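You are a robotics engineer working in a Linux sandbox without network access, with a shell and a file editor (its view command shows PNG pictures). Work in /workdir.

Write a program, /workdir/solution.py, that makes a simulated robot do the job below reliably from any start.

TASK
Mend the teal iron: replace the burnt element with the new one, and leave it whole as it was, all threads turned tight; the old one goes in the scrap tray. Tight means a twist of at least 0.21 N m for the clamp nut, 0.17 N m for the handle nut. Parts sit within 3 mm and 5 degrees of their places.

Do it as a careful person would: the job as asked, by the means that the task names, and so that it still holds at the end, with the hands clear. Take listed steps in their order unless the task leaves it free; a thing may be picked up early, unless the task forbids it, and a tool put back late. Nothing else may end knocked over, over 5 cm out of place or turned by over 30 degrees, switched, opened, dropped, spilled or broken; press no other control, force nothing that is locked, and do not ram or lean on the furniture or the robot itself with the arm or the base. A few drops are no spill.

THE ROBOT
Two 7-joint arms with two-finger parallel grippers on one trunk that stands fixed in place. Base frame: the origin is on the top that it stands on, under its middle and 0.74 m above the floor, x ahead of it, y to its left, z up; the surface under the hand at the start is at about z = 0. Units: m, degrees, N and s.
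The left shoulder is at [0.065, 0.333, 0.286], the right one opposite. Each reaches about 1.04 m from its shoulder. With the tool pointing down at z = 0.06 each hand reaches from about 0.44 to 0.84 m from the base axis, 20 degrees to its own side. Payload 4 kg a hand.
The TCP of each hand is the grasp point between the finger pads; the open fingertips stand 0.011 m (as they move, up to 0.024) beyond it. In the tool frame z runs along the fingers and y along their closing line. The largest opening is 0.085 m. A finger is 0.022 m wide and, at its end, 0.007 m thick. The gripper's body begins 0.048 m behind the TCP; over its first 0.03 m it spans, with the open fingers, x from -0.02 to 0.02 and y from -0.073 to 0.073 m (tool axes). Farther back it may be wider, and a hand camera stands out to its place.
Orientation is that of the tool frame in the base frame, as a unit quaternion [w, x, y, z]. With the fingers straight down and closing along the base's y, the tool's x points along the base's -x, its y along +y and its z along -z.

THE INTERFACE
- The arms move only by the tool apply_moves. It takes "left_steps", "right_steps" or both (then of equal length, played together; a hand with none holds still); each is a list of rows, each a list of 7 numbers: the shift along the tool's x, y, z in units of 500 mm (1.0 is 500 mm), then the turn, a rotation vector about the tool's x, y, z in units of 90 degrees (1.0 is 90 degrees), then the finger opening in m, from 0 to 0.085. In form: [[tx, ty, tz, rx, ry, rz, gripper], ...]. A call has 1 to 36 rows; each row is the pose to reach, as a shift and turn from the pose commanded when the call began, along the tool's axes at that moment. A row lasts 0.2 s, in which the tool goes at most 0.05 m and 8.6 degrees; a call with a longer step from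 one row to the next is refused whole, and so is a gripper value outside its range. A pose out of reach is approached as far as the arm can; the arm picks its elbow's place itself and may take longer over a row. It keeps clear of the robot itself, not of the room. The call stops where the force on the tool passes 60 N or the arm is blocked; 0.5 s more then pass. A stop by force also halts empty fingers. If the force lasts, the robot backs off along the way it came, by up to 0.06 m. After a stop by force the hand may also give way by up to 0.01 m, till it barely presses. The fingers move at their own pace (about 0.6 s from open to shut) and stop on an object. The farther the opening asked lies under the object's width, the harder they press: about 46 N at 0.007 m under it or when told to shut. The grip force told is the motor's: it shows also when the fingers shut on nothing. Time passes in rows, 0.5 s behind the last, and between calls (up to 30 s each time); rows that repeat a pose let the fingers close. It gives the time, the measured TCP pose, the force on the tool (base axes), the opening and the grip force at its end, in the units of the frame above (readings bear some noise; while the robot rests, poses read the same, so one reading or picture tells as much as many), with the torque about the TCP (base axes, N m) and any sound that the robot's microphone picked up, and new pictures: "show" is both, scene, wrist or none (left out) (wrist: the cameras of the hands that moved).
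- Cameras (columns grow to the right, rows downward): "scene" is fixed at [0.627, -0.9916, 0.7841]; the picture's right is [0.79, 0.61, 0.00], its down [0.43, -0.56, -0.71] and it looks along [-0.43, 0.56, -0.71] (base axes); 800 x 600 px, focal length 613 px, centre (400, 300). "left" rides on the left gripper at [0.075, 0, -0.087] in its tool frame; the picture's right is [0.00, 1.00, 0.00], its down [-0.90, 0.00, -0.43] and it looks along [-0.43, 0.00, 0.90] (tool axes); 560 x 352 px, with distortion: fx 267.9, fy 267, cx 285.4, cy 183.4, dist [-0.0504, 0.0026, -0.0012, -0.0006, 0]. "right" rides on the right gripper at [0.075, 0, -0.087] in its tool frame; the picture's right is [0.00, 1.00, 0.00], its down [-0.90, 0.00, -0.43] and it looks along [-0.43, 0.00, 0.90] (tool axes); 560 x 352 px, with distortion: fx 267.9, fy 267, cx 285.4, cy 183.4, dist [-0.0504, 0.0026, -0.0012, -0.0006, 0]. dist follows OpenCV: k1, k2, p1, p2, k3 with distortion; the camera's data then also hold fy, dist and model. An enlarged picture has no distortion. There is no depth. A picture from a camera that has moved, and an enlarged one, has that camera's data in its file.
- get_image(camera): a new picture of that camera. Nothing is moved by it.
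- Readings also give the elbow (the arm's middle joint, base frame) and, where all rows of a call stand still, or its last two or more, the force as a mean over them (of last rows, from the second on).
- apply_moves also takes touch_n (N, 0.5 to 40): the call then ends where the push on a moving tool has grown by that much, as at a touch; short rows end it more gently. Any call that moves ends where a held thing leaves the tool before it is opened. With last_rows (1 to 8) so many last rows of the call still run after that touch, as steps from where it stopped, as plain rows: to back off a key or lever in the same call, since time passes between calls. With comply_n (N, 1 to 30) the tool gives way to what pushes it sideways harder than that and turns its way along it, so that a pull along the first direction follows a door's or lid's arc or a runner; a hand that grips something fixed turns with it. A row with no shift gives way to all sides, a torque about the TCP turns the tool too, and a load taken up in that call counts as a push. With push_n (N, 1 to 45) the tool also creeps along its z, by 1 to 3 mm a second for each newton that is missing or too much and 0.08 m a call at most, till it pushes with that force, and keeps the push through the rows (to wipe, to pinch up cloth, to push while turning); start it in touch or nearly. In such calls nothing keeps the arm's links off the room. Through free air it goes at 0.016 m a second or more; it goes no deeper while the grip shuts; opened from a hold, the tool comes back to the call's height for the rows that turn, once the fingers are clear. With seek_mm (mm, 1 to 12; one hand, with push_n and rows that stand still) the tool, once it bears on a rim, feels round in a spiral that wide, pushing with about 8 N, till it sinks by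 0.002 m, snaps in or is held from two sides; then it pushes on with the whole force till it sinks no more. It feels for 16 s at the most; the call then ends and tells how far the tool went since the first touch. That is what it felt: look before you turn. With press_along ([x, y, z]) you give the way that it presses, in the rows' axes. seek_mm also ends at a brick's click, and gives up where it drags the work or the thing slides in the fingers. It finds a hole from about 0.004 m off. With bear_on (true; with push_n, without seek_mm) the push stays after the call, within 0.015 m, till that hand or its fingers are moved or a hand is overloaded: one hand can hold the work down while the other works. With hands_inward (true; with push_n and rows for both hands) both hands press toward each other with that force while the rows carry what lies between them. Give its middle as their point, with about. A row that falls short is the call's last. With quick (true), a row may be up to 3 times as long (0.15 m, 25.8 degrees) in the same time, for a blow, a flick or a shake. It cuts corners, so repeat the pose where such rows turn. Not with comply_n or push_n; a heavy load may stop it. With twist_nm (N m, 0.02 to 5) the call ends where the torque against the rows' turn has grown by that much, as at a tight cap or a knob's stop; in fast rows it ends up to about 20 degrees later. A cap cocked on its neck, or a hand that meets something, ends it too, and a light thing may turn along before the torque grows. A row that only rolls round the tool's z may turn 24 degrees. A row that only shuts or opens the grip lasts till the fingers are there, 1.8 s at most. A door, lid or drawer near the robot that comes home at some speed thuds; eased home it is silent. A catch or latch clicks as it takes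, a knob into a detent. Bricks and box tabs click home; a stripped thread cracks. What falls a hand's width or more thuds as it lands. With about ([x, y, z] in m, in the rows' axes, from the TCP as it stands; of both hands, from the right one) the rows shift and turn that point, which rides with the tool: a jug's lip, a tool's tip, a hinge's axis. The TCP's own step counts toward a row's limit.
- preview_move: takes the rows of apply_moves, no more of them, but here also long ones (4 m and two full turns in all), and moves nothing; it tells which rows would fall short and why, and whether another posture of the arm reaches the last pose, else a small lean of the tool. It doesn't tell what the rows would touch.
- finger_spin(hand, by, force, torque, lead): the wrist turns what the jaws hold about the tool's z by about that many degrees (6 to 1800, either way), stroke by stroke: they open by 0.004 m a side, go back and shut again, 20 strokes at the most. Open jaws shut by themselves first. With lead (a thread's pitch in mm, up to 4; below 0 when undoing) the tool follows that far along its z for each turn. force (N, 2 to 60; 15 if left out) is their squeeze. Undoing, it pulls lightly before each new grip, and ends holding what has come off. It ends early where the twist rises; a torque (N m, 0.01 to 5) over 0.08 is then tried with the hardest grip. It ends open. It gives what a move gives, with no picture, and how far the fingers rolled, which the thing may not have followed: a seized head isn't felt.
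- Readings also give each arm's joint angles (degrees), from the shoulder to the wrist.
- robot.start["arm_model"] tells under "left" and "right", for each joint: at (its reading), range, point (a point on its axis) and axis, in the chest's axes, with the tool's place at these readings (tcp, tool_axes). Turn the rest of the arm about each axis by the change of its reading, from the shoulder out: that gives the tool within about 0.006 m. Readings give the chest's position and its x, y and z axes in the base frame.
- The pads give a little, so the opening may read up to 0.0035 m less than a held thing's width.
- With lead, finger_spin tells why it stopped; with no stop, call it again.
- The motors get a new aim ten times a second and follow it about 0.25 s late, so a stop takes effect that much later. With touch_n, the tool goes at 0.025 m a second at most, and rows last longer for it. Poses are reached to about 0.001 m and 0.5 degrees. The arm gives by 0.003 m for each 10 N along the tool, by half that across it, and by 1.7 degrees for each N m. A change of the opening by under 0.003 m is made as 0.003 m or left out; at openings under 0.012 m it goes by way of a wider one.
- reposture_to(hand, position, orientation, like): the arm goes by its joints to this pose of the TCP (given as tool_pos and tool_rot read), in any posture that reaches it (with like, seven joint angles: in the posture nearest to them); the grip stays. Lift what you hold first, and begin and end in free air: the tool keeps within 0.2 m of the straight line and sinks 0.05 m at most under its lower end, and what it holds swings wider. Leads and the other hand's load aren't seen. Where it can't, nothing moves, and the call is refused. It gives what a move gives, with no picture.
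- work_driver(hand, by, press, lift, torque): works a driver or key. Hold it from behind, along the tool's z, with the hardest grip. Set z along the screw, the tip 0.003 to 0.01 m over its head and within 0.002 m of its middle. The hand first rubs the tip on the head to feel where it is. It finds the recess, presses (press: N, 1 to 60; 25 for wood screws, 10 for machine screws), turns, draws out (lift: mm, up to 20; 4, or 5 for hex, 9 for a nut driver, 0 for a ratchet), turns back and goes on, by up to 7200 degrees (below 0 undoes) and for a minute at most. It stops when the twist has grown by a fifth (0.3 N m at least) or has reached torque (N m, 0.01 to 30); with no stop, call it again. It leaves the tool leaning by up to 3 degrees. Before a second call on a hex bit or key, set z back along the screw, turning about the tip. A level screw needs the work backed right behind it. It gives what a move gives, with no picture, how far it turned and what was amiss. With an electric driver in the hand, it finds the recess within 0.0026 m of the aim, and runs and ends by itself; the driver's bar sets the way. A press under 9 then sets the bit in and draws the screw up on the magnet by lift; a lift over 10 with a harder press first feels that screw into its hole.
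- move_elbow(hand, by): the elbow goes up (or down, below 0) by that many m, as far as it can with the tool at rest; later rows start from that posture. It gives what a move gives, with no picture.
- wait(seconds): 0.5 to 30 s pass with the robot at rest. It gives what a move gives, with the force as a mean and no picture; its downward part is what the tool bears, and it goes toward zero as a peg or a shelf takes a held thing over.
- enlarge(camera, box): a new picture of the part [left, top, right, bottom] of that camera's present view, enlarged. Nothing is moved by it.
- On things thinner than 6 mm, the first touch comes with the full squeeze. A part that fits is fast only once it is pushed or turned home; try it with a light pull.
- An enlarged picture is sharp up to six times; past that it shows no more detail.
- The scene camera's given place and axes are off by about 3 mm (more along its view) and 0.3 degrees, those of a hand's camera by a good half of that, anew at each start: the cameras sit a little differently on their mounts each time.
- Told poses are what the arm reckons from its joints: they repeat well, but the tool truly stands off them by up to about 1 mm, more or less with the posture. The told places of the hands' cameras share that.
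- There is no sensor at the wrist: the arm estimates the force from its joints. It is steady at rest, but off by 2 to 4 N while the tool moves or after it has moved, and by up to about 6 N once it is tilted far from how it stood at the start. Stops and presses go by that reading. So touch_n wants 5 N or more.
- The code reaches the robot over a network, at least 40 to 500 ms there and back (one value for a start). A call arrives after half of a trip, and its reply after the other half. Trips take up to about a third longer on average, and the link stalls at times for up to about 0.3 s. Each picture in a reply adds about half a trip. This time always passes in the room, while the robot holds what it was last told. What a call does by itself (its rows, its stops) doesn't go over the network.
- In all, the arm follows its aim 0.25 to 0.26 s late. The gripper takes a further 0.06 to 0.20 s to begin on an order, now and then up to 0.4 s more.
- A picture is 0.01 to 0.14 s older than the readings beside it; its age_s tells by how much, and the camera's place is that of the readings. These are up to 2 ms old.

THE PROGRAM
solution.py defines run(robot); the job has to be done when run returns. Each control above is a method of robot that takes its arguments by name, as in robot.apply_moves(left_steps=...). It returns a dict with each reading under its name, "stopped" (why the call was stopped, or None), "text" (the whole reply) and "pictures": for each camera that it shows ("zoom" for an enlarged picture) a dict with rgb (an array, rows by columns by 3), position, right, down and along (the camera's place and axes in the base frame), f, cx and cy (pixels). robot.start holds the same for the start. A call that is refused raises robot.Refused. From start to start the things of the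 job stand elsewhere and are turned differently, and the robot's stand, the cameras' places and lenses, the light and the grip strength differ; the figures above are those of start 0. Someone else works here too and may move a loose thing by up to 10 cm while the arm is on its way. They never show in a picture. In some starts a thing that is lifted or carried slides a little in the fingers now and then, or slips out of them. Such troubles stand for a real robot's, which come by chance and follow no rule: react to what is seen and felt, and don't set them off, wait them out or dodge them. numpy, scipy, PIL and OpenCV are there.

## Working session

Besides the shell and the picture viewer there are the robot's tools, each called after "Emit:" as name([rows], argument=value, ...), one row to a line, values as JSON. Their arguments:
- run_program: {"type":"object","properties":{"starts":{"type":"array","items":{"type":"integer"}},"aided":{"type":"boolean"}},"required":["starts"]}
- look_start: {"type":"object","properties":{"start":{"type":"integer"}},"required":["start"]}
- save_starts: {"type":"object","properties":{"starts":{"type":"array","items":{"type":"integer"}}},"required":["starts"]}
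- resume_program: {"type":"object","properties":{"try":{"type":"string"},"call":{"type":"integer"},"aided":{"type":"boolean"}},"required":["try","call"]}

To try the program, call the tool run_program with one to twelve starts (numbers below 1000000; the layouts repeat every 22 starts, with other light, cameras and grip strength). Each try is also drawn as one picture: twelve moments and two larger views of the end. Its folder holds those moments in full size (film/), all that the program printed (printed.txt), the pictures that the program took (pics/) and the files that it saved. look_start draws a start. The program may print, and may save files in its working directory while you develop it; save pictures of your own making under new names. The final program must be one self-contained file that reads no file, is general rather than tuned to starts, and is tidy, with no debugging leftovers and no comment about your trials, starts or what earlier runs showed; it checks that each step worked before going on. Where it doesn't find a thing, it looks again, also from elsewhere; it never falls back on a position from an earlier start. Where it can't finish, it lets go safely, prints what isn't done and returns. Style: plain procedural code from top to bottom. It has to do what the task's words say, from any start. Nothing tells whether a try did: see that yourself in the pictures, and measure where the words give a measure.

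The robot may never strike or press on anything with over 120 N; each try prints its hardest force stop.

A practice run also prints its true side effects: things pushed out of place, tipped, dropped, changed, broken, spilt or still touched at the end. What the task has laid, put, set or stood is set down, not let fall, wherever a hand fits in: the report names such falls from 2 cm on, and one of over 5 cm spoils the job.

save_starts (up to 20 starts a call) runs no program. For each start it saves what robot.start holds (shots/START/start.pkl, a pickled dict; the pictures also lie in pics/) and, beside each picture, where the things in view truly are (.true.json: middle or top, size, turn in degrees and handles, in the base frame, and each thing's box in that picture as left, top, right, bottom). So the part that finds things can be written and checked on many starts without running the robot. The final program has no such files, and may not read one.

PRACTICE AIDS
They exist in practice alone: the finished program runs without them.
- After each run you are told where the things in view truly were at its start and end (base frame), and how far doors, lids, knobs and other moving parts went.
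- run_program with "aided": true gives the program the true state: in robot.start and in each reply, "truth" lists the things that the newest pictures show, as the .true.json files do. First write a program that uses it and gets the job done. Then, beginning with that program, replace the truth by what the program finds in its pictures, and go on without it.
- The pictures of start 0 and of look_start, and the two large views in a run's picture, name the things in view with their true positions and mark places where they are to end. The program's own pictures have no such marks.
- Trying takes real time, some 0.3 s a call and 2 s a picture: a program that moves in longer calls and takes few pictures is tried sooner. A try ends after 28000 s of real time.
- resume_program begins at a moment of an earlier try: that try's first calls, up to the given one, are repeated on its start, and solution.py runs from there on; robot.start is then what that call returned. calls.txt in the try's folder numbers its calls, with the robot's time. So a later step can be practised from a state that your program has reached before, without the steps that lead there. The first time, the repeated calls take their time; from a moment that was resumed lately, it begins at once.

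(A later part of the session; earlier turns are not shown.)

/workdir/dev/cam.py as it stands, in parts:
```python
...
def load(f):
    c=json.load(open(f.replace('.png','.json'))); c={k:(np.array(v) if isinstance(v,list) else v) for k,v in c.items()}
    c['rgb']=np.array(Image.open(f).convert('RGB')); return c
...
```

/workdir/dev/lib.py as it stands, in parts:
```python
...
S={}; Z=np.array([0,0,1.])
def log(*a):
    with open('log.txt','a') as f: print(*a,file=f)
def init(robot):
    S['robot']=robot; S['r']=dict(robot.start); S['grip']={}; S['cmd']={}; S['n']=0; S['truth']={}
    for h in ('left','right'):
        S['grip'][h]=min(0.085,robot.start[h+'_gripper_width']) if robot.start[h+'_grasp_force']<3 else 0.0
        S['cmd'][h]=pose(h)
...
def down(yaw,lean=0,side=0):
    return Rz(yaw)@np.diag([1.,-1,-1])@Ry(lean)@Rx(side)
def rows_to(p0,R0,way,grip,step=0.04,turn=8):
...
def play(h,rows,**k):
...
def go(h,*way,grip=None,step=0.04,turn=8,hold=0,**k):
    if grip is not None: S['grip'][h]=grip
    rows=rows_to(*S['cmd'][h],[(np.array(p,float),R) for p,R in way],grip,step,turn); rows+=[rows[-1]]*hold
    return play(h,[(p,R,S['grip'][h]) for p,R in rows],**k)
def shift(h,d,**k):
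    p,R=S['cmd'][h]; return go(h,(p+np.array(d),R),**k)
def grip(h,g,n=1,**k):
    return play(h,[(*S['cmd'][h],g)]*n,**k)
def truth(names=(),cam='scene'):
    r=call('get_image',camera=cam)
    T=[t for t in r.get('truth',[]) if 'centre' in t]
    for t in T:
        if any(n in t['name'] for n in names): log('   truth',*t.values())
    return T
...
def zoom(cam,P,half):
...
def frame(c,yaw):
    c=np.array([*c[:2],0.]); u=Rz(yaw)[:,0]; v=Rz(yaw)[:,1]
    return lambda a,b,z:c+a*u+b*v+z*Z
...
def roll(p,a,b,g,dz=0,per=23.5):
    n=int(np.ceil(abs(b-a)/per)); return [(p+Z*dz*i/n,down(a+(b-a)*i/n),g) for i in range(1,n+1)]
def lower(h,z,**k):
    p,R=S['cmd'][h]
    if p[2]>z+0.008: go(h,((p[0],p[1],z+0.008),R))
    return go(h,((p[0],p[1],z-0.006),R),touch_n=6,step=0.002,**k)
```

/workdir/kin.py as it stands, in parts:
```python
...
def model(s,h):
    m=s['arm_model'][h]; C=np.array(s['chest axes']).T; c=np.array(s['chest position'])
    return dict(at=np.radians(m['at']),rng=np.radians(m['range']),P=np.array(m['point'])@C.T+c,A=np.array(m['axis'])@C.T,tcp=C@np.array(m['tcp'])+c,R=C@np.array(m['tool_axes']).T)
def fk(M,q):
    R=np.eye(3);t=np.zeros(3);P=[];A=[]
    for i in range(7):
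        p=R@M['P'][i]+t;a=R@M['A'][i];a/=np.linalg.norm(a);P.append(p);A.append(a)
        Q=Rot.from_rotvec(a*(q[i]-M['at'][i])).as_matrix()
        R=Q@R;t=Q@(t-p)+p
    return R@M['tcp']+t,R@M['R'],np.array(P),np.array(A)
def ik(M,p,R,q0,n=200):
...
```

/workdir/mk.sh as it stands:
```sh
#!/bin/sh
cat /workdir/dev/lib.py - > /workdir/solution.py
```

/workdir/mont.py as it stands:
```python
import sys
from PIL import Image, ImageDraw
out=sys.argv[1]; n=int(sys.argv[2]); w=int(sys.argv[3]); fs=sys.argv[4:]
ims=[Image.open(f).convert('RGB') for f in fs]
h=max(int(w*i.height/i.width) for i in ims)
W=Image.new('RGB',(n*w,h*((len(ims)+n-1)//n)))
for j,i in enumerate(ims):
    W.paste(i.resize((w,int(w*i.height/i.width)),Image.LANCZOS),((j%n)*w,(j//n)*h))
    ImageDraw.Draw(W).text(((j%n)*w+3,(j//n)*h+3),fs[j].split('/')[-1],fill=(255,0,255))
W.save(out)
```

View /workdir/runs/013_start4/film.png

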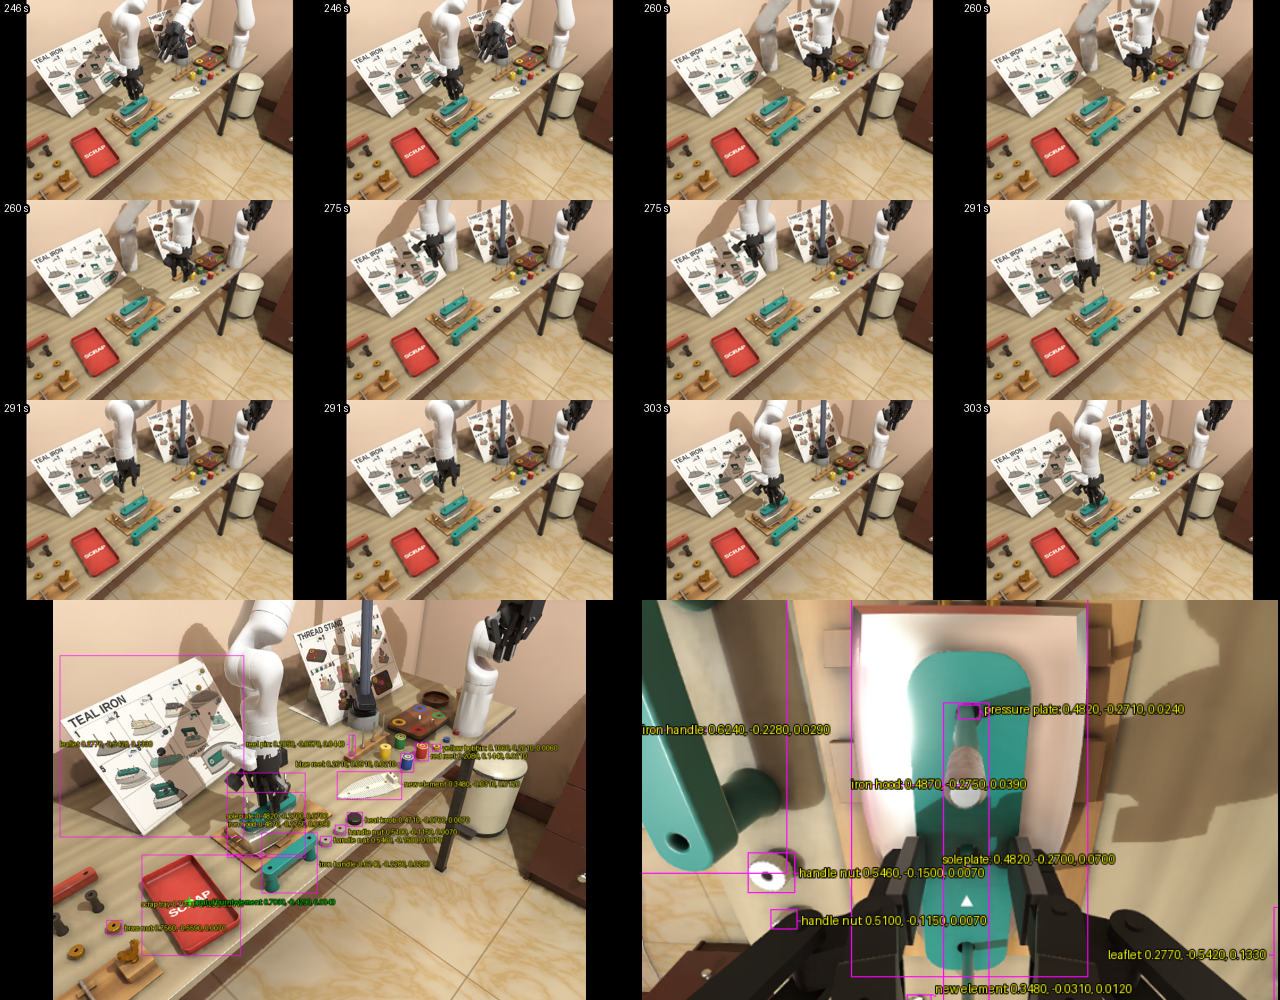

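```bash
cd /workdir; cat > dev/t1.py <<'E'
import sys; sys.path[:0]=['.','dev']
from kin import *
from lib import down,frame,rows_to,Z
s=pickle.load(open('shots/4/start.pkl','rb'))
M=model(s,'right'); print(np.degrees(M['rng']).round())
F=frame((0.4896,-0.2777),135)
def path(q,way):
    p,R,_,_=fk(M,q)
    for w in way:
        for pp,RR in rows_to(p,R,[w],0,0.02,4): q,e=ik(M,pp,RR,q)
        p,R=w; print(np.degrees(q).round(),round(e,4),fk(M,q)[2][3].round(2))
    return q
q=np.radians([41,29,50,100,-24,63,-28])
for lean in (15,30,45):
  for mid in (225,45):
    R=down(135,lean); p=F(-0.076,0,0.025)-R[:,2]*0.023
    print(lean,mid); path(q,[(F(0,0,0.22),down(315)),(F(0,0,0.22),down(mid)),(p+Z*0.15,R),(p,R)])
E
python3 dev/t1.py
```

```text
[[-175.  175.]
 [-126.  126.]
 [-175.  175.]
 [   2.  145.]
 [-175.  175.]
 [-117.  117.]
 [-175.  175.]]
15 225
[ 42.  27.  51.  98. -23.  66. -29.] 0.0 [ 0.21 -0.21  0.66]
[  52.   37.   75.   98.  -37.   75. -105.] 0.0 [ 0.23 -0.13  0.62]
[  29.   64.   92.   77.  -64.  112. -175.] 0.0 [ 0.4  -0.16  0.46]
[  30.   77.   85.   86.  -74.  101. -170.] 0.0 [ 0.42 -0.14  0.38]
15 45
[ 42.  27.  51.  98. -23.  66. -29.] 0.0 [ 0.21 -0.21  0.66]
[ 27.  23.  29.  97. -12.  63.  50.] 0.0 [ 0.21 -0.26  0.67]
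[ -4.  38.   5.  75. -12.  80. 147.] 0.0 [ 0.32 -0.35  0.62]
[ -4.  49.   4.  84. -14.  60. 151.] 0.0 [ 0.38 -0.36  0.56]
30 225
[ 42.  27.  51.  98. -23.  66. -29.] 0.0 [ 0.21 -0.21  0.66]
[  52.   37.   75.   98.  -37.   75. -105.] 0.0 [ 0.23 -0.13  0.62]
[  18.   63.   78.   70.  -60.  117. -175.] 0.0249 [ 0.42 -0.22  0.47]
[  18.   80.   80.   69.  -75.  114. -175.] 0.0 [ 0.46 -0.21  0.35]
30 45
[ 42.  27.  51.  98. -23.  66. -29.] 0.0 [ 0.21 -0.21  0.66]
[ 27.  23.  29.  97. -12.  63.  50.] 0.0 [ 0.21 -0.26  0.67]
[-10.  48.   3.  60. -18.  97. 149.] 0.0 [ 0.37 -0.39  0.56]
[-10.  59.   2.  68. -18.  80. 154.] 0.0 [ 0.41 -0.4   0.5 ]
45 225
[ 42.  27.  51.  98. -23.  66. -29.] 0.0 [ 0.21 -0.21  0.66]
[  52.   37.   75.   98.  -37.   75. -105.] 0.0 [ 0.23 -0.13  0.62]
[   9.   61.   60.   67.  -54.  117. -175.] 0.062 [ 0.43 -0.28  0.48]
[   9.   80.   66.   61.  -68.  117. -175.] 0.0303 [ 0.47 -0.28  0.36]
45 45
[ 42.  27.  51.  98. -23.  66. -29.] 0.0 [ 0.21 -0.21  0.66]
[ 27.  23.  29.  97. -12.  63.  50.] 0.0 [ 0.21 -0.26  0.67]
[-14.  61.   0.  44. -23. 114. 148.] 0.0 [ 0.41 -0.43  0.49]
[-14.  72.   1.  49. -22. 100. 154.] 0.0 [ 0.45 -0.43  0.42]/workdir/kin.py:24: RuntimeWarning: divide by zero encountered in scalar divide
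  d*=min(1,0.2/np.abs(d).max())
```

```bash
cd /workdir; ./mk.sh <<'E'
def run(robot):
    init(robot); h='right'
    go('left',((0.33,0.25,0.36),down(200)))
    F=frame((0.4896,-0.2777),135)
    go(h,(F(0,0,0.18),down(315)),(F(0.155,-0.13,0.18),down(315)),step=0.03)
    lower(h,0.025); grip(h,0.05); shift(h,(0,0,0.18))
    for k in range(3):
        try:
            go(h,(F(0,0,0.2),down(315)),(F(0,0,0.075),down(315)),grip=0.06)
            grip(h,0); shift(h,(0,0,0.135),step=0.015,hold=2); break
        except RuntimeError as e: log('again'); shift(h,(0,0,0.01),grip=0.06)
    go(h,(F(0.03,0.15,0.21),down(315)),step=0.02)
    lower(h,0.06); grip(h,0.06); shift(h,(0,0,0.15))
    go(h,(F(0,0,0.2),down(315)),grip=0.038)
    p=F(0,0,0.058)
    go(h,(p,down(315)),step=0.02,hold=2); zoom('scene',F(0,0,0.09),0.1)
    play(h,roll(p,315,255,0.038,per=10)+[(p,down(255),0.038)]*2); zoom('scene',F(0,0,0.09),0.1)
    for i in range(27):
        grip(h,0)
        dz=0.001/3
        play(h,roll(p,255,375,0,dz=dz)); p=p+Z*dz
        if i==0: zoom('scene',F(0,0,0.09),0.1)
        if i>=8:
            shift(h,(0,0,0.003),hold=2)
            if S['r']['right_wrist_force'][2]>-3: log('free at',i+1); break
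            shift(h,(0,0,-0.003))
        grip(h,0.038)
        play(h,roll(p,375,255,0.038))
    p=S['cmd'][h][0]; play(h,roll(p,375,315,0))
    shift(h,(0,0,0.045),step=0.01,hold=2); zoom('scene',F(0,0,0.06),0.04); truth(['clamp'])
    shift(h,(0,0,0.08)); go(h,(F(0.17,0.0,0.18),down(315))); lower(h,0.028); grip(h,0.04); shift(h,(0,0,0.16))
    go(h,(F(-0.012,0,0.18),down(315)),grip=0.072); go(h,(F(-0.012,0,0.042),down(315)),step=0.02)
    grip(h,0); zoom('scene',F(0,0,0.09),0.1); shift(h,(0,0,0.13),step=0.015,hold=2,show='wrist'); zoom('scene',F(0,0,0.09),0.14); truth(['plate'])
    go(h,(F(0.22,0.07,0.172),down(315)),step=0.02); lower(h,0.023); grip(h,0.072); shift(h,(0,0,0.18))
    R=down(135,35); p=F(-0.076,0,0.0285)-R[:,2]*0.023
    go(h,(F(0,0,0.22),down(315)),(F(0,0,0.22),down(405)),(p+Z*0.15,R),grip=0.048); zoom(h,F(0,0,0.02),0.14)
    go(h,(p+Z*0.03-R[:,2]*0.0,R),(p,R),step=0.02,hold=2); grip(h,0,show='wrist'); zoom('scene',F(-0.05,0,0.09),0.1)
    shift(h,(0,0,0.03),step=0.01,hold=2); truth(['burnt'])
    shift(h,(0,0,0.1),step=0.015,hold=2,show='wrist');zoom('scene',F(0,0,0.09),0.14); truth(['burnt'])
E
```

```text
(no output)
```

Emit:
resume_program(try="011_start4", call=91, aided=true)

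```text
start 4: the program ran to its end; ended at 492 s after 148 calls; force stops 0; side effects: none; picture: runs/014_start4/film.png
truly, at the start (base frame, m): new element middle [0.348, -0.031, 0.012], turned -67.0 degrees; iron hood middle [0.486, -0.275, 0.039], turned 135.0 degrees; iron handle middle [0.489, -0.278, 0.091], turned 135.0 degrees; heat knob middle [0.489, -0.278, 0.069], turned 135.0 degrees; handle nut middle [0.529, -0.318, 0.127], turned 135.0 degrees; handle nut middle [0.449, -0.238, 0.127], turned 135.0 degrees; scrap tray top [0.703, -0.429, 0.004], turned 126.0 degrees; leaflet middle [0.277, -0.542, 0.133], turned 147.0 degrees; reel pin middle [0.205, -0.057, 0.044], turned -45.0 degrees; soleplate middle [0.481, -0.27, 0.07], turned 135.0 degrees; reel pin middle [0.169, -0.022, 0.044], turned -45.0 degrees; blue reel middle [0.261, 0.091, 0.021], turned -45.0 degrees; yellow reel middle [0.208, 0.038, 0.021], turned -45.0 degrees; reel pin middle [0.134, 0.014, 0.044], turned -45.0 degrees
truly, at the end (base frame, m): new element middle [0.348, -0.031, 0.012], turned -67.0 degrees; pressure plate middle [0.269, -0.155, 0.009], turned 135.0 degrees; iron hood middle [0.36, -0.36, 0.023], turned 135.0 degrees; iron handle middle [0.624, -0.228, 0.029], turned 136.0 degrees; clamp nut middle [0.369, -0.157, 0.007], turned -161.0 degrees; heat knob middle [0.472, -0.076, 0.007], turned 135.0 degrees; handle nut middle [0.546, -0.15, 0.007], turned 12.0 degrees; handle nut middle [0.51, -0.115, 0.007], turned 7.0 degrees; burnt element middle [0.274, -0.161, 0.012], turned 135.0 degrees; scrap tray top [0.703, -0.429, 0.004], turned 126.0 degrees; soleplate middle [0.481, -0.269, 0.07], turned 135.0 degrees; scrap tray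 middle [0.703, -0.429, 0.011], turned 126.0 degrees; brass nut middle [0.756, -0.559, 0.007], turned -45.0 degrees; grip pillar middle [0.706, -0.609, 0.023], turned -45.0 degrees; leaflet middle [0.277, -0.542, 0.133], turned 147.0 degrees; cockerel latch middle [0.834, -0.496, 0.037], turned 135.0 degrees
```

```bash
cd /workdir; R=runs/014_start4; grep -v 'q\[.*\]  $' $R/log.txt | cut -c1-200 | head -30; echo; tail -32 $R/log.txt | cut -c1-150; ls $R/pics/*zoom.png | tr '\n' ' '; python3 mont.py pics/m.png 3 510 $(ls $R/pics/*zoom.png | tail -9)
```

```text
4 [257.0] r apply_ {'touch_n': 6} p[0.472, -0.076, 0.0237] F[1.4, 0.0, -0.2] T[0.13, 0.21, 0.25] w0.0359 g44.7 q[61, 54, 50, 100, -51, 52, -34] stopped in row 7 (right hand): the force on the tool cha
12 [274.2] r apply_ {'touch_n': 6} p[0.3626, -0.3633, 0.0588] F[0.9, -0.2, -0.2] T[0.04, 0.08, 0.34] w0.0421 g45.0 q[28, 33, 47, 133, -48, 32, 12] stopped in row 7 (right hand): the force on the tool 
free at 19
   truth clamp nut [0.489, -0.277, 0.092] [0.028, 0.028, 0.013] -161.0 0 [0.086, 0.099]
124 [450.1] r apply_ {'touch_n': 6} p[0.3689, -0.1567, 0.0258] F[0.2, -0.1, -0.3] T[0.07, 0.02, 0.27] w0.0281 g44.8 q[33, 35, 5, 124, -8, 21, -66] stopped in row 8 (right hand): the force on the tool 
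   truth pressure plate [0.481, -0.27, 0.154] [0.153, 0.058, 0.011] 135.0 0 [0.148, 0.159]
   truth soleplate [0.481, -0.269, 0.07] [0.209, 0.112, 0.124] 135.0 0 [0.008, 0.132]
136 [470.8] r apply_ {'touch_n': 6} p[0.2845, -0.1716, 0.0262] F[1.8, -1.2, -2.4] T[0.13, 0.24, 0.24] w0.058 g44.2 q[37, 31, 2, 138, -6, 10, -74] stopped in row 5 (right hand): the force on the tool c
   truth burnt element [0.274, -0.161, 0.012] [0.175, 0.081, 0.023] 135.0 0 [0.0, 0.023]
   truth burnt element [0.274, -0.161, 0.012] [0.175, 0.081, 0.023] 135.0 0 [0.0, 0.023]

113 [433.8] r apply_  p[0.4892, -0.276, 0.0636] F[1.3, -0.6, -0.9] T[0.16, 0.15, 0.18] w0.0377 g0.0 q[40, 45, 51, 109, -46, 49, -69]  
114 [434.9] r apply_  p[0.4893, -0.2768, 0.0634] F[0.6, -0.4, -0.5] T[0.11, 0.11, 0.19] w0.0281 g45.5 q[40, 45, 51, 109, -46, 49, -69]  
115 [437.1] r apply_  p[0.4893, -0.277, 0.0641] F[0.1, -0.9, -1.3] T[0.14, -0.07, 0.21] w0.0281 g45.1 q[-14, 40, -30, 107, 30, 41, -18]  
116 [438.4] r apply_  p[0.4893, -0.2767, 0.0668] F[0.6, -0.7, -1.7] T[0.09, -0.03, 0.12] w0.0281 g44.6 q[-14, 40, -30, 107, 29, 41, -18]  
free at 19
117 [439.9] r apply_  p[0.4894, -0.2766, 0.0667] F[1.1, 0.3, -0.2] T[0.06, 0.1, 0.18] w0.0281 g44.8 q[14, 36, 10, 108, -10, 37, -43]  
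118 [442.0] r apply_  p[0.4892, -0.2769, 0.1118] F[1.4, -1.1, -1.6] T[0.16, 0.08, 0.06] w0.0281 g45.1 q[15, 31, 11, 106, -8, 44, -44]  
   truth clamp nut [0.489, -0.277, 0.092] [0.028, 0.028, 0.013] -161.0 0 [0.086, 0.099]
121 [444.2] r apply_  p[0.4889, -0.2762, 0.1919] F[1.2, -0.2, -1.3] T[0.0, 0.18, 0.06] w0.0281 g44.9 q[16, 24, 13, 100, -6, 58, -46]  
122 [446.0] r apply_  p[0.3684, -0.1569, 0.179] F[1.2, -1.3, -0.4] T[0.32, 0.06, 0.23] w0.0281 g45.1 q[36, 16, 8, 115, -3, 50, -71]  
123 [447.7] r apply_  p[0.3679, -0.1566, 0.0351] F[1.2, -0.9, -1.2] T[0.17, 0.05, 0.2] w0.0281 g44.9 q[33, 34, 5, 124, -8, 23, -66]  
124 [450.1] r apply_ {'touch_n': 6} p[0.3689, -0.1567, 0.0258] F[0.2, -0.1, -0.3] T[0.07, 0.02, 0.27] w0.0281 g44.8 q[33, 35, 5, 124, -8, 21, -66] sto
125 [451.2] r apply_  p[0.369, -0.1567, 0.0258] F[0.4, 0.0, -0.8] T[0.07, 0.0, 0.28] w0.0395 g0.1 q[33, 35, 5, 124, -8, 21, -66]  
126 [452.8] r apply_  p[0.3685, -0.1568, 0.1867] F[2.0, 0.0, -2.3] T[0.12, 0.15, 0.02] w0.0395 g0.1 q[37, 15, 10, 114, -3, 51, -70]  
127 [455.3] r apply_  p[0.4971, -0.2864, 0.1803] F[0.8, -0.6, -1.2] T[0.13, 0.05, 0.17] w0.0728 g0.1 q[15, 25, 13, 99, -7, 56, -44]  
128 [457.4] r apply_  p[0.4971, -0.2862, 0.0424] F[1.0, 1.0, 0.7] T[-0.17, 0.18, 0.23] w0.0728 g0.0 q[12, 39, 10, 108, -11, 34, -40]  
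129 [459.8] r apply_  p[0.4971, -0.2863, 0.0422] F[0.5, 0.8, 0.3] T[-0.33, -0.03, 0.19] w0.058 g44.1 q[12, 39, 10, 108, -11, 34, -40]  
131 [463.2] r apply_ {'show': 'wrist'} p[0.4975, -0.2866, 0.1719] F[0.6, -0.8, -5.4] T[0.12, 0.11, 0.09] w0.058 g44.5 q[15, 26, 13, 100, -7, 55, -44] 
   truth pressure plate [0.481, -0.27, 0.154] [0.153, 0.058, 0.011] 135.0 0 [0.148, 0.159]
   truth soleplate [0.481, -0.269, 0.07] [0.209, 0.112, 0.124] 135.0 0 [0.008, 0.132]
134 [467.5] r apply_  p[0.2841, -0.1713, 0.1717] F[1.9, -0.4, -5.3] T[0.13, 0.11, 0.12] w0.058 g44.2 q[41, 7, 6, 128, -1, 45, -79]  
135 [469.1] r apply_  p[0.2838, -0.171, 0.0304] F[2.2, -0.2, -4.6] T[0.06, 0.17, 0.3] w0.058 g44.5 q[37, 30, 3, 138, -6, 11, -74]  
136 [470.8] r apply_ {'touch_n': 6} p[0.2845, -0.1716, 0.0262] F[1.8, -1.2, -2.4] T[0.13, 0.24, 0.24] w0.058 g44.2 q[37, 31, 2, 138, -6, 10, -74] stop
137 [471.9] r apply_  p[0.2847, -0.1714, 0.0262] F[1.7, -0.8, 0.7] T[0.06, 0.19, 0.27] w0.0728 g0.0 q[37, 31, 2, 138, -6, 10, -74]  
138 [473.7] r apply_  p[0.284, -0.1724, 0.2071] F[0.7, -0.5, -0.7] T[0.18, 0.02, 0.1] w0.0728 g0.0 q[42, 3, 8, 124, 0, 53, -80]  
139 [480.5] r apply_  p[0.5521, -0.3426, 0.1968] F[2.9, -3.7, 0.8] T[0.43, 0.18, 0.21] w0.0489 g0.0 q[-24, 55, -28, 54, -1, 101, 136]  
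141 [483.6] r apply_  p[0.5523, -0.3411, 0.0466] F[3.4, -2.1, 1.5] T[0.37, 0.05, 0.3] w0.0489 g0.0 q[-23, 66, -25, 62, 1, 84, 141]  
142 [485.2] r apply_ {'show': 'wrist'} p[0.5524, -0.3411, 0.0468] F[3.4, -2.2, 1.6] T[0.36, 0.05, 0.31] w0.0 g32.0 q[-23, 65, -25, 62, 1, 84, 141]  
144 [487.5] r apply_  p[0.5521, -0.3418, 0.077] F[2.6, -2.6, -1.1] T[0.56, 0.26, -0.03] w0.0 g32.4 q[-23, 63, -26, 61, 1, 87, 140]  
   truth burnt element [0.274, -0.161, 0.012] [0.175, 0.081, 0.023] 135.0 0 [0.0, 0.023]
146 [490.4] r apply_ {'show': 'wrist'} p[0.5518, -0.3421, 0.1769] F[2.8, -1.3, -0.5] T[0.39, 0.18, 0.17] w0.0 g32.1 q[-24, 56, -27, 56, -1, 98, 137]  
   truth burnt element [0.274, -0.161, 0.012] [0.175, 0.081, 0.023] 135.0 0 [0.0, 0.023]
runs/014_start4/pics/121_zoom.png runs/014_start4/pics/141_zoom.png runs/014_start4/pics/143_zoom.png runs/014_start4/pics/146_zoom.png runs/014_start4/pics/250_zoom.png runs/014_start4/pics/261_zoom.png runs/014_start4/pics/263_zoom.png runs/014_start4/pics/271_zoom.png runs/014_start4/pics/274_zoom.png runs/014_start4/pics/278_zoom.png 
```

View /workdir/pics/m.png

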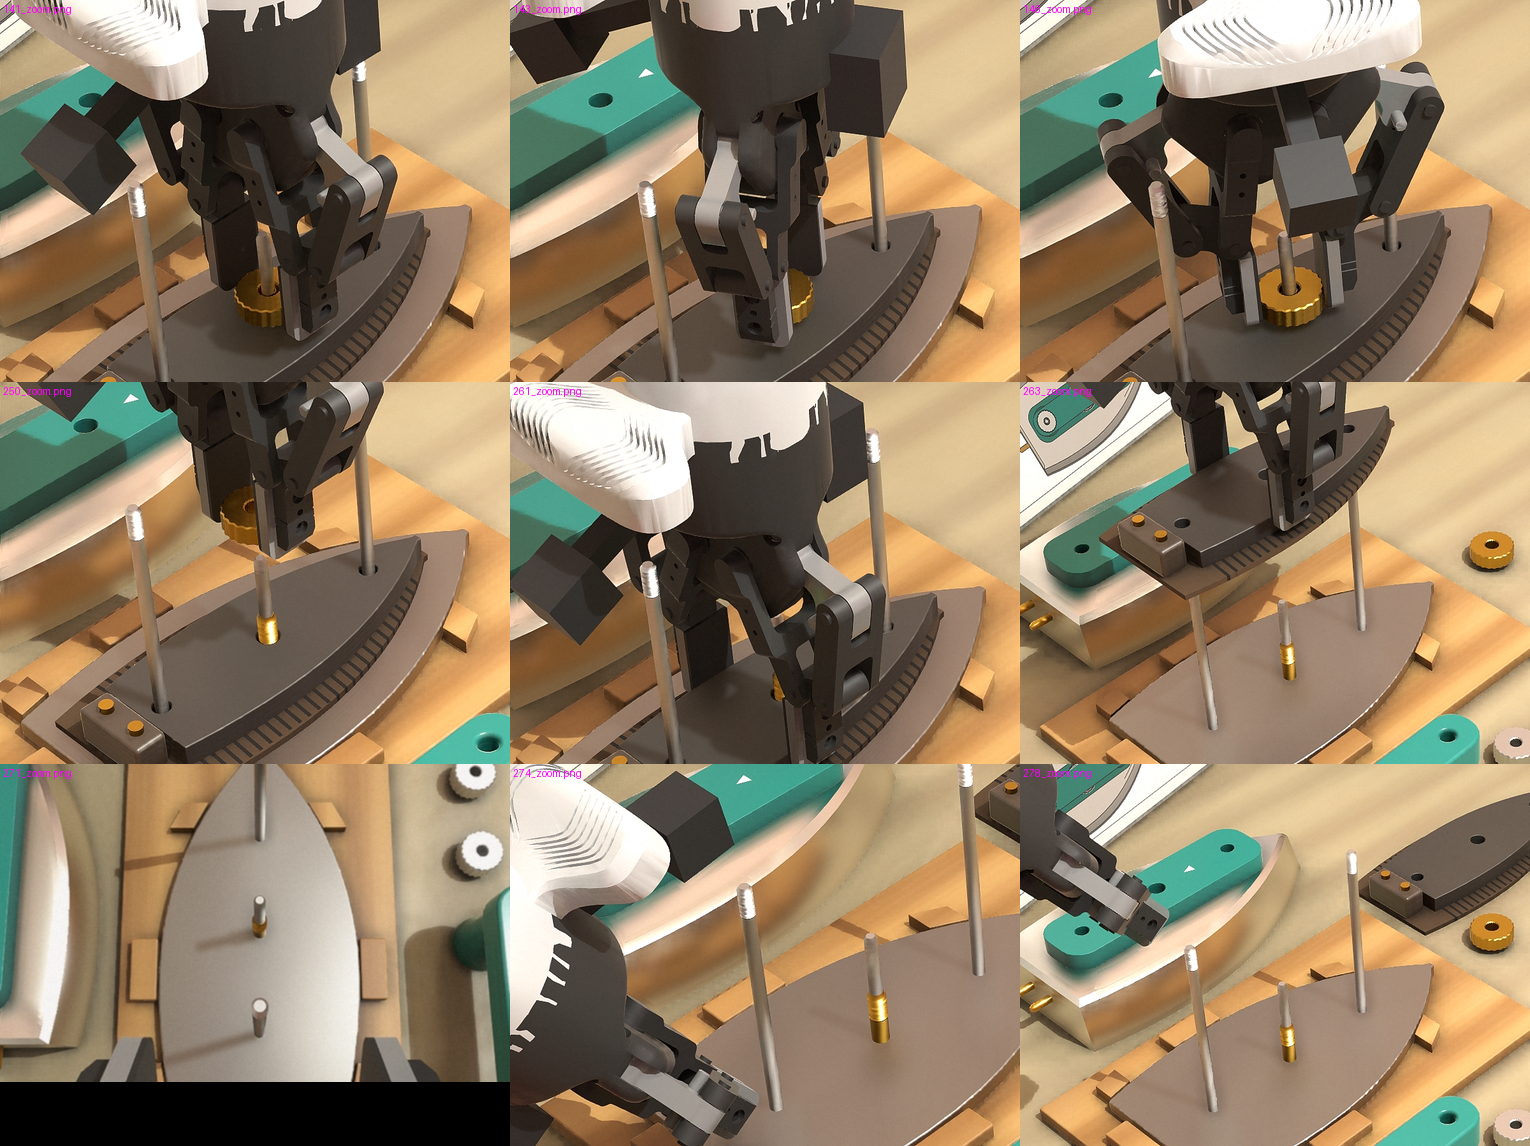

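```bash
cd /workdir; sed -n 218,221p runs/014_start4/calls.txt; ./mk.sh <<'E'
def run(robot):
    init(robot); h='right'
    F=frame((0.4896,-0.2777),135)
    S['cmd'][h]=(F(-0.012,0,0.042),down(315))
    grip(h,0); shift(h,(0,0,0.13),step=0.015,hold=2); truth(['plate','burnt'])
    go(h,(F(0.1,-0.04,0.19),down(315)),step=0.02)
    c=F(0.1,-0.04,0.19)
    go(h,(c,down(135+360)),turn=6)
    c=F(0.14,-0.04,0.12); go(h,(c+Z*0.07,down(135)),(c,down(135)),hold=2)
    G=frame(c,135)
    R=down(315,35); p=G(0.064,0,0.12-0.042+0.0285)-R[:,2]*0.023
    go('left',(p+Z*0.12-R[:,2]*0.08,down(260,10)),(p-R[:,2]*0.06,R),grip=0.048); go('left',(p,R),step=0.015,hold=2)
    zoom('scene',G(0.03,0,0.12),0.1)
    grip('left',0,show='wrist')
    for i in range(14):
        shift(h,(0,0,0.002),hold=2)
        log('    left F',S['r']['left_wrist_force'],S['r']['left_ft_torque'],S['r']['left_tool_pos'])
        if i in (3,7,13): zoom('scene',G(0.0,0,0.12),0.1); truth(['plate','burnt'])
E
```

```text
218 455.3 s apply_moves
219 457.4 s apply_moves
220 459.8 s apply_moves
221 460.1 s enlarge
```

Emit:
resume_program(try="014_start4", call=219, aided=true)

```text
start 4: the program crashed; ended at 474 s after 6 calls; force stops 0; side effects: di plate is still touched; picture: runs/015_start4/film.png
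truly, at the start (base frame, m): new element middle [0.348, -0.031, 0.012], turned -67.0 degrees; iron hood middle [0.486, -0.275, 0.039], turned 135.0 degrees; iron handle middle [0.489, -0.278, 0.091], turned 135.0 degrees; heat knob middle [0.489, -0.278, 0.069], turned 135.0 degrees; handle nut middle [0.529, -0.318, 0.127], turned 135.0 degrees; handle nut middle [0.449, -0.238, 0.127], turned 135.0 degrees; scrap tray top [0.703, -0.429, 0.004], turned 126.0 degrees; leaflet middle [0.277, -0.542, 0.133], turned 147.0 degrees; reel pin middle [0.205, -0.057, 0.044], turned -45.0 degrees; soleplate middle [0.481, -0.27, 0.07], turned 135.0 degrees; reel pin middle [0.169, -0.022, 0.044], turned -45.0 degrees; blue reel middle [0.261, 0.091, 0.021], turned -45.0 degrees; yellow reel middle [0.208, 0.038, 0.021], turned -45.0 degrees; reel pin middle [0.134, 0.014, 0.044], turned -45.0 degrees
truly, at the end (base frame, m): new element middle [0.348, -0.031, 0.012], turned -67.0 degrees; pressure plate middle [0.462, -0.196, 0.173], turned -45.0 degrees; iron hood middle [0.36, -0.36, 0.023], turned 135.0 degrees; iron handle middle [0.624, -0.228, 0.029], turned 136.0 degrees; clamp nut middle [0.369, -0.157, 0.007], turned -161.0 degrees; heat knob middle [0.472, -0.076, 0.007], turned 135.0 degrees; handle nut middle [0.546, -0.15, 0.007], turned 12.0 degrees; handle nut middle [0.51, -0.115, 0.007], turned 7.0 degrees; burnt element middle [0.456, -0.19, 0.176], turned -45.0 degrees; scrap tray top [0.703, -0.429, 0.004], turned 126.0 degrees; soleplate middle [0.481, -0.269, 0.07], turned 135.0 degrees; reel pin middle [0.205, -0.057, 0.044], turned -45.0 degrees; reel pin middle [0.169, -0.022, 0.044], turned -45.0 degrees; yellow reel middle [0.208, 0.038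, 0.021], turned -45.0 degrees; blue reel middle [0.261, 0.091, 0.021], turned -45.0 degrees; red reel middle [0.208, 0.144, 0.021], turned -45.0 degrees
Traceback (most recent call last):
  File "solution.py", line 102, in run
    c=F(0.14,-0.04,0.12); go(h,(c+Z*0.07,down(135)),(c,down(135)),hold=2)
                          ~~^^^^^^^^^^^^^^^^^^^^^^^^^^^^^^^^^^^^^^^^^^^^^
  File "solution.py", line 55, in go
    return play(h,[(p,R,S['grip'][h]) for p,R in rows],**k)
  File "solution.py", line 49, in play
    if 'out of reach' in r['text'] or (r['stopped'] and not ('touch_n' in k or 'twist_nm' in k)): raise RuntimeError(r['text'][-300:])
                                                                                                  ^^^^^^^^^^^^^^^^^^^^^^^^^^^^^^^^^^^^
RuntimeError: h, approached as far as the arm can: row 1 (row 1: joint 6, 7 at its end (1 is at the shoulder); short by 0.039 m and 0.0 degrees)
right joints allow a turn about the tool's z of: [0.0, -360.0]
chest position: [-0.0, 0.0, 0.2858]
chest axes: [[1.0, 0.0, -0.0001], [0.0, 1.0, 0.0], [0.0001, 0.0, 1.0]]
```

```bash
cd /workdir; sed -i 's/go(h,(c,down(135+360)),turn=6)/go(h,(c,down(45)),(c,down(135)),turn=6)/' solution.py
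```

```text
(no output)
```

Emit:
resume_program(try="014_start4", call=219, aided=true)

```text
start 4: the program ran to its end; ended at 505 s after 31 calls; force stops 0; side effects: di burnt is still touched; di plate is still touched; picture: runs/016_start4/film.png
truly, at the start (base frame, m): new element middle [0.348, -0.031, 0.012], turned -67.0 degrees; iron hood middle [0.486, -0.275, 0.039], turned 135.0 degrees; iron handle middle [0.489, -0.278, 0.091], turned 135.0 degrees; heat knob middle [0.489, -0.278, 0.069], turned 135.0 degrees; handle nut middle [0.529, -0.318, 0.127], turned 135.0 degrees; handle nut middle [0.449, -0.238, 0.127], turned 135.0 degrees; scrap tray top [0.703, -0.429, 0.004], turned 126.0 degrees; leaflet middle [0.277, -0.542, 0.133], turned 147.0 degrees; reel pin middle [0.205, -0.057, 0.044], turned -45.0 degrees; soleplate middle [0.481, -0.27, 0.07], turned 135.0 degrees; reel pin middle [0.169, -0.022, 0.044], turned -45.0 degrees; blue reel middle [0.261, 0.091, 0.021], turned -45.0 degrees; yellow reel middle [0.208, 0.038, 0.021], turned -45.0 degrees; reel pin middle [0.134, 0.014, 0.044], turned -45.0 degrees
truly, at the end (base frame, m): new element middle [0.348, -0.031, 0.012], turned -67.0 degrees; pressure plate middle [0.436, -0.173, 0.121], turned -46.0 degrees; iron hood middle [0.36, -0.36, 0.023], turned 135.0 degrees; iron handle middle [0.624, -0.228, 0.029], turned 136.0 degrees; clamp nut middle [0.369, -0.157, 0.007], turned -161.0 degrees; heat knob middle [0.472, -0.076, 0.007], turned 135.0 degrees; handle nut middle [0.546, -0.15, 0.007], turned 12.0 degrees; handle nut middle [0.51, -0.115, 0.007], turned 7.0 degrees; burnt element middle [0.433, -0.168, 0.113], turned -45.0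 degrees; scrap tray top [0.703, -0.429, 0.004], turned 126.0 degrees; soleplate middle [0.481, -0.269, 0.07], turned 135.0 degrees; reel pin middle [0.205, -0.057, 0.044], turned -45.0 degrees; reel pin middle [0.169, -0.022, 0.044], turned -45.0 degrees; yellow reel middle [0.208, 0.038, 0.021], turned -45.0 degrees; blue reel middle [0.261, 0.091, 0.021], turned -45.0 degrees; green reel middle [0.155, 0.091, 0.021], turned -45.0 degrees
```

```bash
cd /workdir; R=runs/016_start4; tail -42 $R/log.txt | sed 's/q\[[^]]*\]//' | cut -c1-170; python3 mont.py pics/m.png 2 640 $(ls $R/pics/*zoom.png | tail -4) $(ls $R/pics/*left.png | tail -1)
```

```text
5 [472.3] r apply_  p[0.4468, -0.1797, 0.1898] F[2.0, 0.1, -5.5] T[0.07, 0.21, 0.11] w0.058 g44.8   
6 [474.1] r apply_  p[0.4185, -0.1505, 0.1198] F[0.6, -0.3, -4.4] T[0.09, -0.04, 0.22] w0.058 g44.9   
7 [478.2] l apply_  p[0.3394, -0.0713, 0.1742] F[-1.3, 1.7, 0.9] T[-0.01, -0.23, -0.06] w0.0484 g0.0   
8 [480.1] l apply_  p[0.3613, -0.0943, 0.1271] F[-6.5, 7.8, 3.5] T[-0.91, -0.83, -0.05] w0.0484 g0.0   
11 [482.8] l apply_ {'show': 'wrist'} p[0.3613, -0.0945, 0.1265] F[-8.3, 9.1, 2.0] T[-0.87, -1.15, 0.06] w0.0359 g44.3   
12 [484.3] r apply_  p[0.421, -0.1547, 0.1206] F[7.3, -7.5, -7.8] T[1.05, 0.88, 0.15] w0.058 g44.8   
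    left F [-7.4, 7.9, 2.8] [-0.88, -0.91, -0.02] [0.3613, -0.0948, 0.127]
13 [485.7] r apply_  p[0.4207, -0.1545, 0.1226] F[7.6, -7.0, -8.7] T[0.86, 0.93, 0.11] w0.058 g45.0   
    left F [-7.1, 7.4, 3.6] [-0.8, -0.96, 0.0] [0.3614, -0.0949, 0.127]
14 [487.0] r apply_  p[0.4206, -0.1541, 0.1241] F[7.5, -6.9, -8.6] T[0.86, 0.87, 0.1] w0.058 g44.9   
    left F [-6.9, 7.6, 3.6] [-0.81, -1.09, 0.01] [0.3615, -0.0948, 0.127]
15 [488.4] r apply_  p[0.4208, -0.1546, 0.1256] F[7.6, -7.5, -10.6] T[0.81, 0.82, 0.14] w0.058 g44.9   
    left F [-6.4, 8.4, 4.8] [-0.91, -0.96, -0.07] [0.3617, -0.0952, 0.1283]
   truth pressure plate [0.436, -0.17, 0.107] [0.153, 0.058, 0.011] -46.0 2 [0.1, 0.115]
   truth burnt element [0.431, -0.165, 0.104] [0.175, 0.081, 0.023] -45.0 2 [0.089, 0.118]
   truth soleplate [0.481, -0.269, 0.07] [0.209, 0.112, 0.124] 135.0 0 [0.008, 0.132]
18 [490.6] r apply_  p[0.4207, -0.1545, 0.1273] F[6.2, -7.3, -11.1] T[0.79, 0.52, 0.2] w0.058 g44.5   
    left F [-6.8, 7.7, 5.8] [-1.04, -1.02, -0.15] [0.3616, -0.0961, 0.1294]
19 [491.9] r apply_  p[0.4203, -0.1547, 0.129] F[6.3, -6.4, -12.4] T[0.43, 0.42, 0.11] w0.058 g44.1   
    left F [-6.7, 6.4, 6.8] [-0.71, -0.94, -0.02] [0.3625, -0.0954, 0.1286]
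20 [493.3] r apply_  p[0.4202, -0.155, 0.1303] F[6.8, -6.3, -13.3] T[0.28, 0.43, 0.03] w0.058 g45.0   
    left F [-6.8, 7.1, 8.1] [-0.78, -0.95, -0.07] [0.3625, -0.0957, 0.1297]
21 [494.6] r apply_  p[0.4203, -0.1554, 0.1313] F[6.8, -6.5, -15.1] T[0.27, 0.32, 0.05] w0.058 g44.5   
    left F [-8.2, 6.9, 10.2] [-0.78, -1.04, -0.07] [0.3627, -0.0961, 0.1305]
   truth pressure plate [0.436, -0.172, 0.113] [0.153, 0.058, 0.011] -46.0 0 [0.107, 0.12]
   truth burnt element [0.432, -0.166, 0.105] [0.175, 0.081, 0.023] -45.0 2 [0.09, 0.121]
   truth soleplate [0.481, -0.269, 0.07] [0.209, 0.112, 0.124] 135.0 0 [0.008, 0.132]
24 [496.8] r apply_  p[0.4202, -0.1556, 0.1326] F[7.2, -7.0, -16.7] T[0.27, 0.28, 0.03] w0.058 g45.7   
    left F [-8.6, 7.2, 11.8] [-0.72, -1.09, -0.06] [0.3627, -0.0962, 0.1318]
25 [498.1] r apply_  p[0.4201, -0.1555, 0.1341] F[7.7, -7.1, -18.3] T[0.21, 0.2, 0.04] w0.058 g45.1   
    left F [-8.6, 7.3, 13.1] [-0.88, -1.06, -0.14] [0.3627, -0.0965, 0.133]
26 [499.5] r apply_  p[0.42, -0.1563, 0.1349] F[8.0, -6.7, -20.0] T[0.06, 0.18, 0.0] w0.058 g44.7   
    left F [-8.2, 6.5, 13.7] [-0.76, -1.01, -0.1] [0.3627, -0.0968, 0.1337]
27 [500.9] r apply_  p[0.4201, -0.1562, 0.1362] F[8.2, -7.3, -21.7] T[0.03, 0.14, 0.01] w0.058 g44.8   
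    left F [-8.5, 7.3, 15.5] [-0.86, -1.02, -0.17] [0.3627, -0.0969, 0.1347]
28 [502.2] r apply_  p[0.4204, -0.1567, 0.1379] F[9.4, -7.6, -24.0] T[0.03, 0.13, -0.04] w0.058 g44.7   
    left F [-8.7, 7.4, 17.4] [-0.81, -0.99, -0.24] [0.363, -0.0972, 0.1362]
29 [503.6] r apply_  p[0.4204, -0.1569, 0.1391] F[9.2, -7.6, -25.2] T[-0.01, 0.05, -0.04] w0.058 g44.7   
    left F [-9.0, 7.2, 19.1] [-0.77, -1.06, -0.22] [0.3632, -0.0973, 0.1367]
   truth pressure plate [0.436, -0.173, 0.121] [0.153, 0.058, 0.011] -46.0 1 [0.115, 0.128]
   truth burnt element [0.433, -0.168, 0.113] [0.175, 0.081, 0.023] -45.0 1 [0.1, 0.127]
   truth soleplate [0.481, -0.269, 0.07] [0.209, 0.112, 0.124] 135.0 0 [0.008, 0.132]
```

View /workdir/pics/m.png

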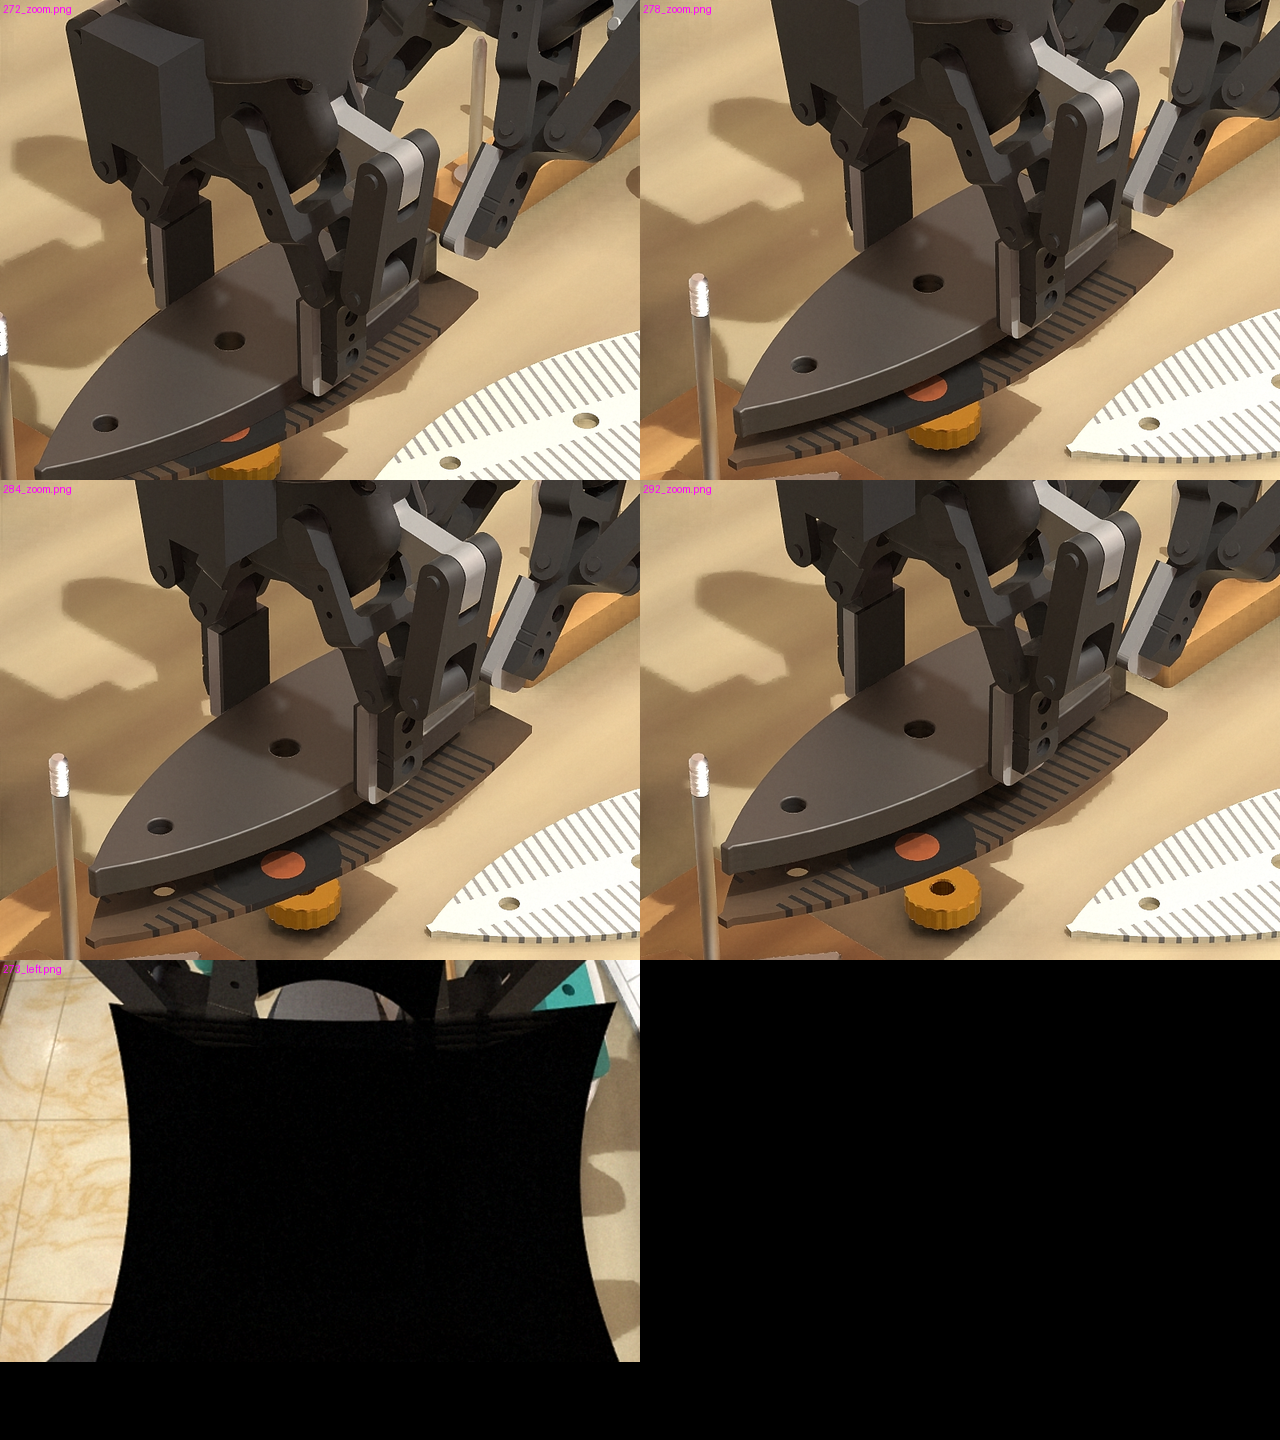

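```bash
cd /workdir; ./mk.sh <<'E'
def run(robot):
    init(robot); h='right'
    F=frame((0.4896,-0.2777),135)
    S['cmd'][h]=(F(-0.012,0,0.042),down(315))
    grip(h,0)
    for a in (0.002,0.003,0.004,0.005,0.006,0.008):
        for s in (1,-1): go(h,(F(-0.012,s*a,0.042),down(315)),hold=2,step=0.003)
        go(h,(F(-0.012,0,0.042),down(315)),hold=1,step=0.003)
        go(h,(F(-0.012,0,0.062),down(315)),hold=1,step=0.005)
        T=truth(['burnt'])
        if any('burnt' in t['name'] and t['centre'][2]<0.032 for t in T): break
        go(h,(F(-0.012,0,0.042),down(315)),hold=1,step=0.005)
    zoom('scene',F(0,0,0.04),0.1)
E
```

```text
(no output)
```

Emit:
resume_program(try="014_start4", call=219, aided=true)

```text
start 4: the program ran to its end; ended at 513 s after 39 calls; force stops 0; side effects: di plate is still touched; picture: runs/017_start4/film.png
truly, at the start (base frame, m): new element middle [0.348, -0.031, 0.012], turned -67.0 degrees; iron hood middle [0.486, -0.275, 0.039], turned 135.0 degrees; iron handle middle [0.489, -0.278, 0.091], turned 135.0 degrees; heat knob middle [0.489, -0.278, 0.069], turned 135.0 degrees; handle nut middle [0.529, -0.318, 0.127], turned 135.0 degrees; handle nut middle [0.449, -0.238, 0.127], turned 135.0 degrees; scrap tray top [0.703, -0.429, 0.004], turned 126.0 degrees; leaflet middle [0.277, -0.542, 0.133], turned 147.0 degrees; reel pin middle [0.205, -0.057, 0.044], turned -45.0 degrees; soleplate middle [0.481, -0.27, 0.07], turned 135.0 degrees; reel pin middle [0.169, -0.022, 0.044], turned -45.0 degrees; blue reel middle [0.261, 0.091, 0.021], turned -45.0 degrees; yellow reel middle [0.208, 0.038, 0.021], turned -45.0 degrees; reel pin middle [0.134, 0.014, 0.044], turned -45.0 degrees
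truly, at the end (base frame, m): new element middle [0.348, -0.031, 0.012], turned -67.0 degrees; pressure plate middle [0.482, -0.27, 0.024], turned 135.0 degrees; iron hood middle [0.36, -0.36, 0.023], turned 135.0 degrees; iron handle middle [0.624, -0.228, 0.029], turned 136.0 degrees; clamp nut middle [0.369, -0.157, 0.007], turned -161.0 degrees; heat knob middle [0.472, -0.076, 0.007], turned 135.0 degrees; handle nut middle [0.546, -0.15, 0.007], turned 12.0 degrees; handle nut middle [0.51, -0.115, 0.007], turned 7.0 degrees; burnt element middle [0.487, -0.276, 0.028], turned 135.0 degrees; scrap tray top [0.703, -0.429, 0.004], turned 126.0 degrees; soleplate middle [0.481, -0.269, 0.07], turned 135.0 degrees; scrap tray middle [0.703, -0.429, 0.011], turned 126.0 degrees; leaflet middle [0.277, -0.542, 0.133], turned 147.0 degrees; reel pin middle [0.205, -0.057, 0.044], turned -45.0 degrees; red reel middle [0.208, 0.144, 0.021], turned -45.0 degrees; brass nut middle [0.756, -0.559, 0.007], turned -45.0 degrees
```

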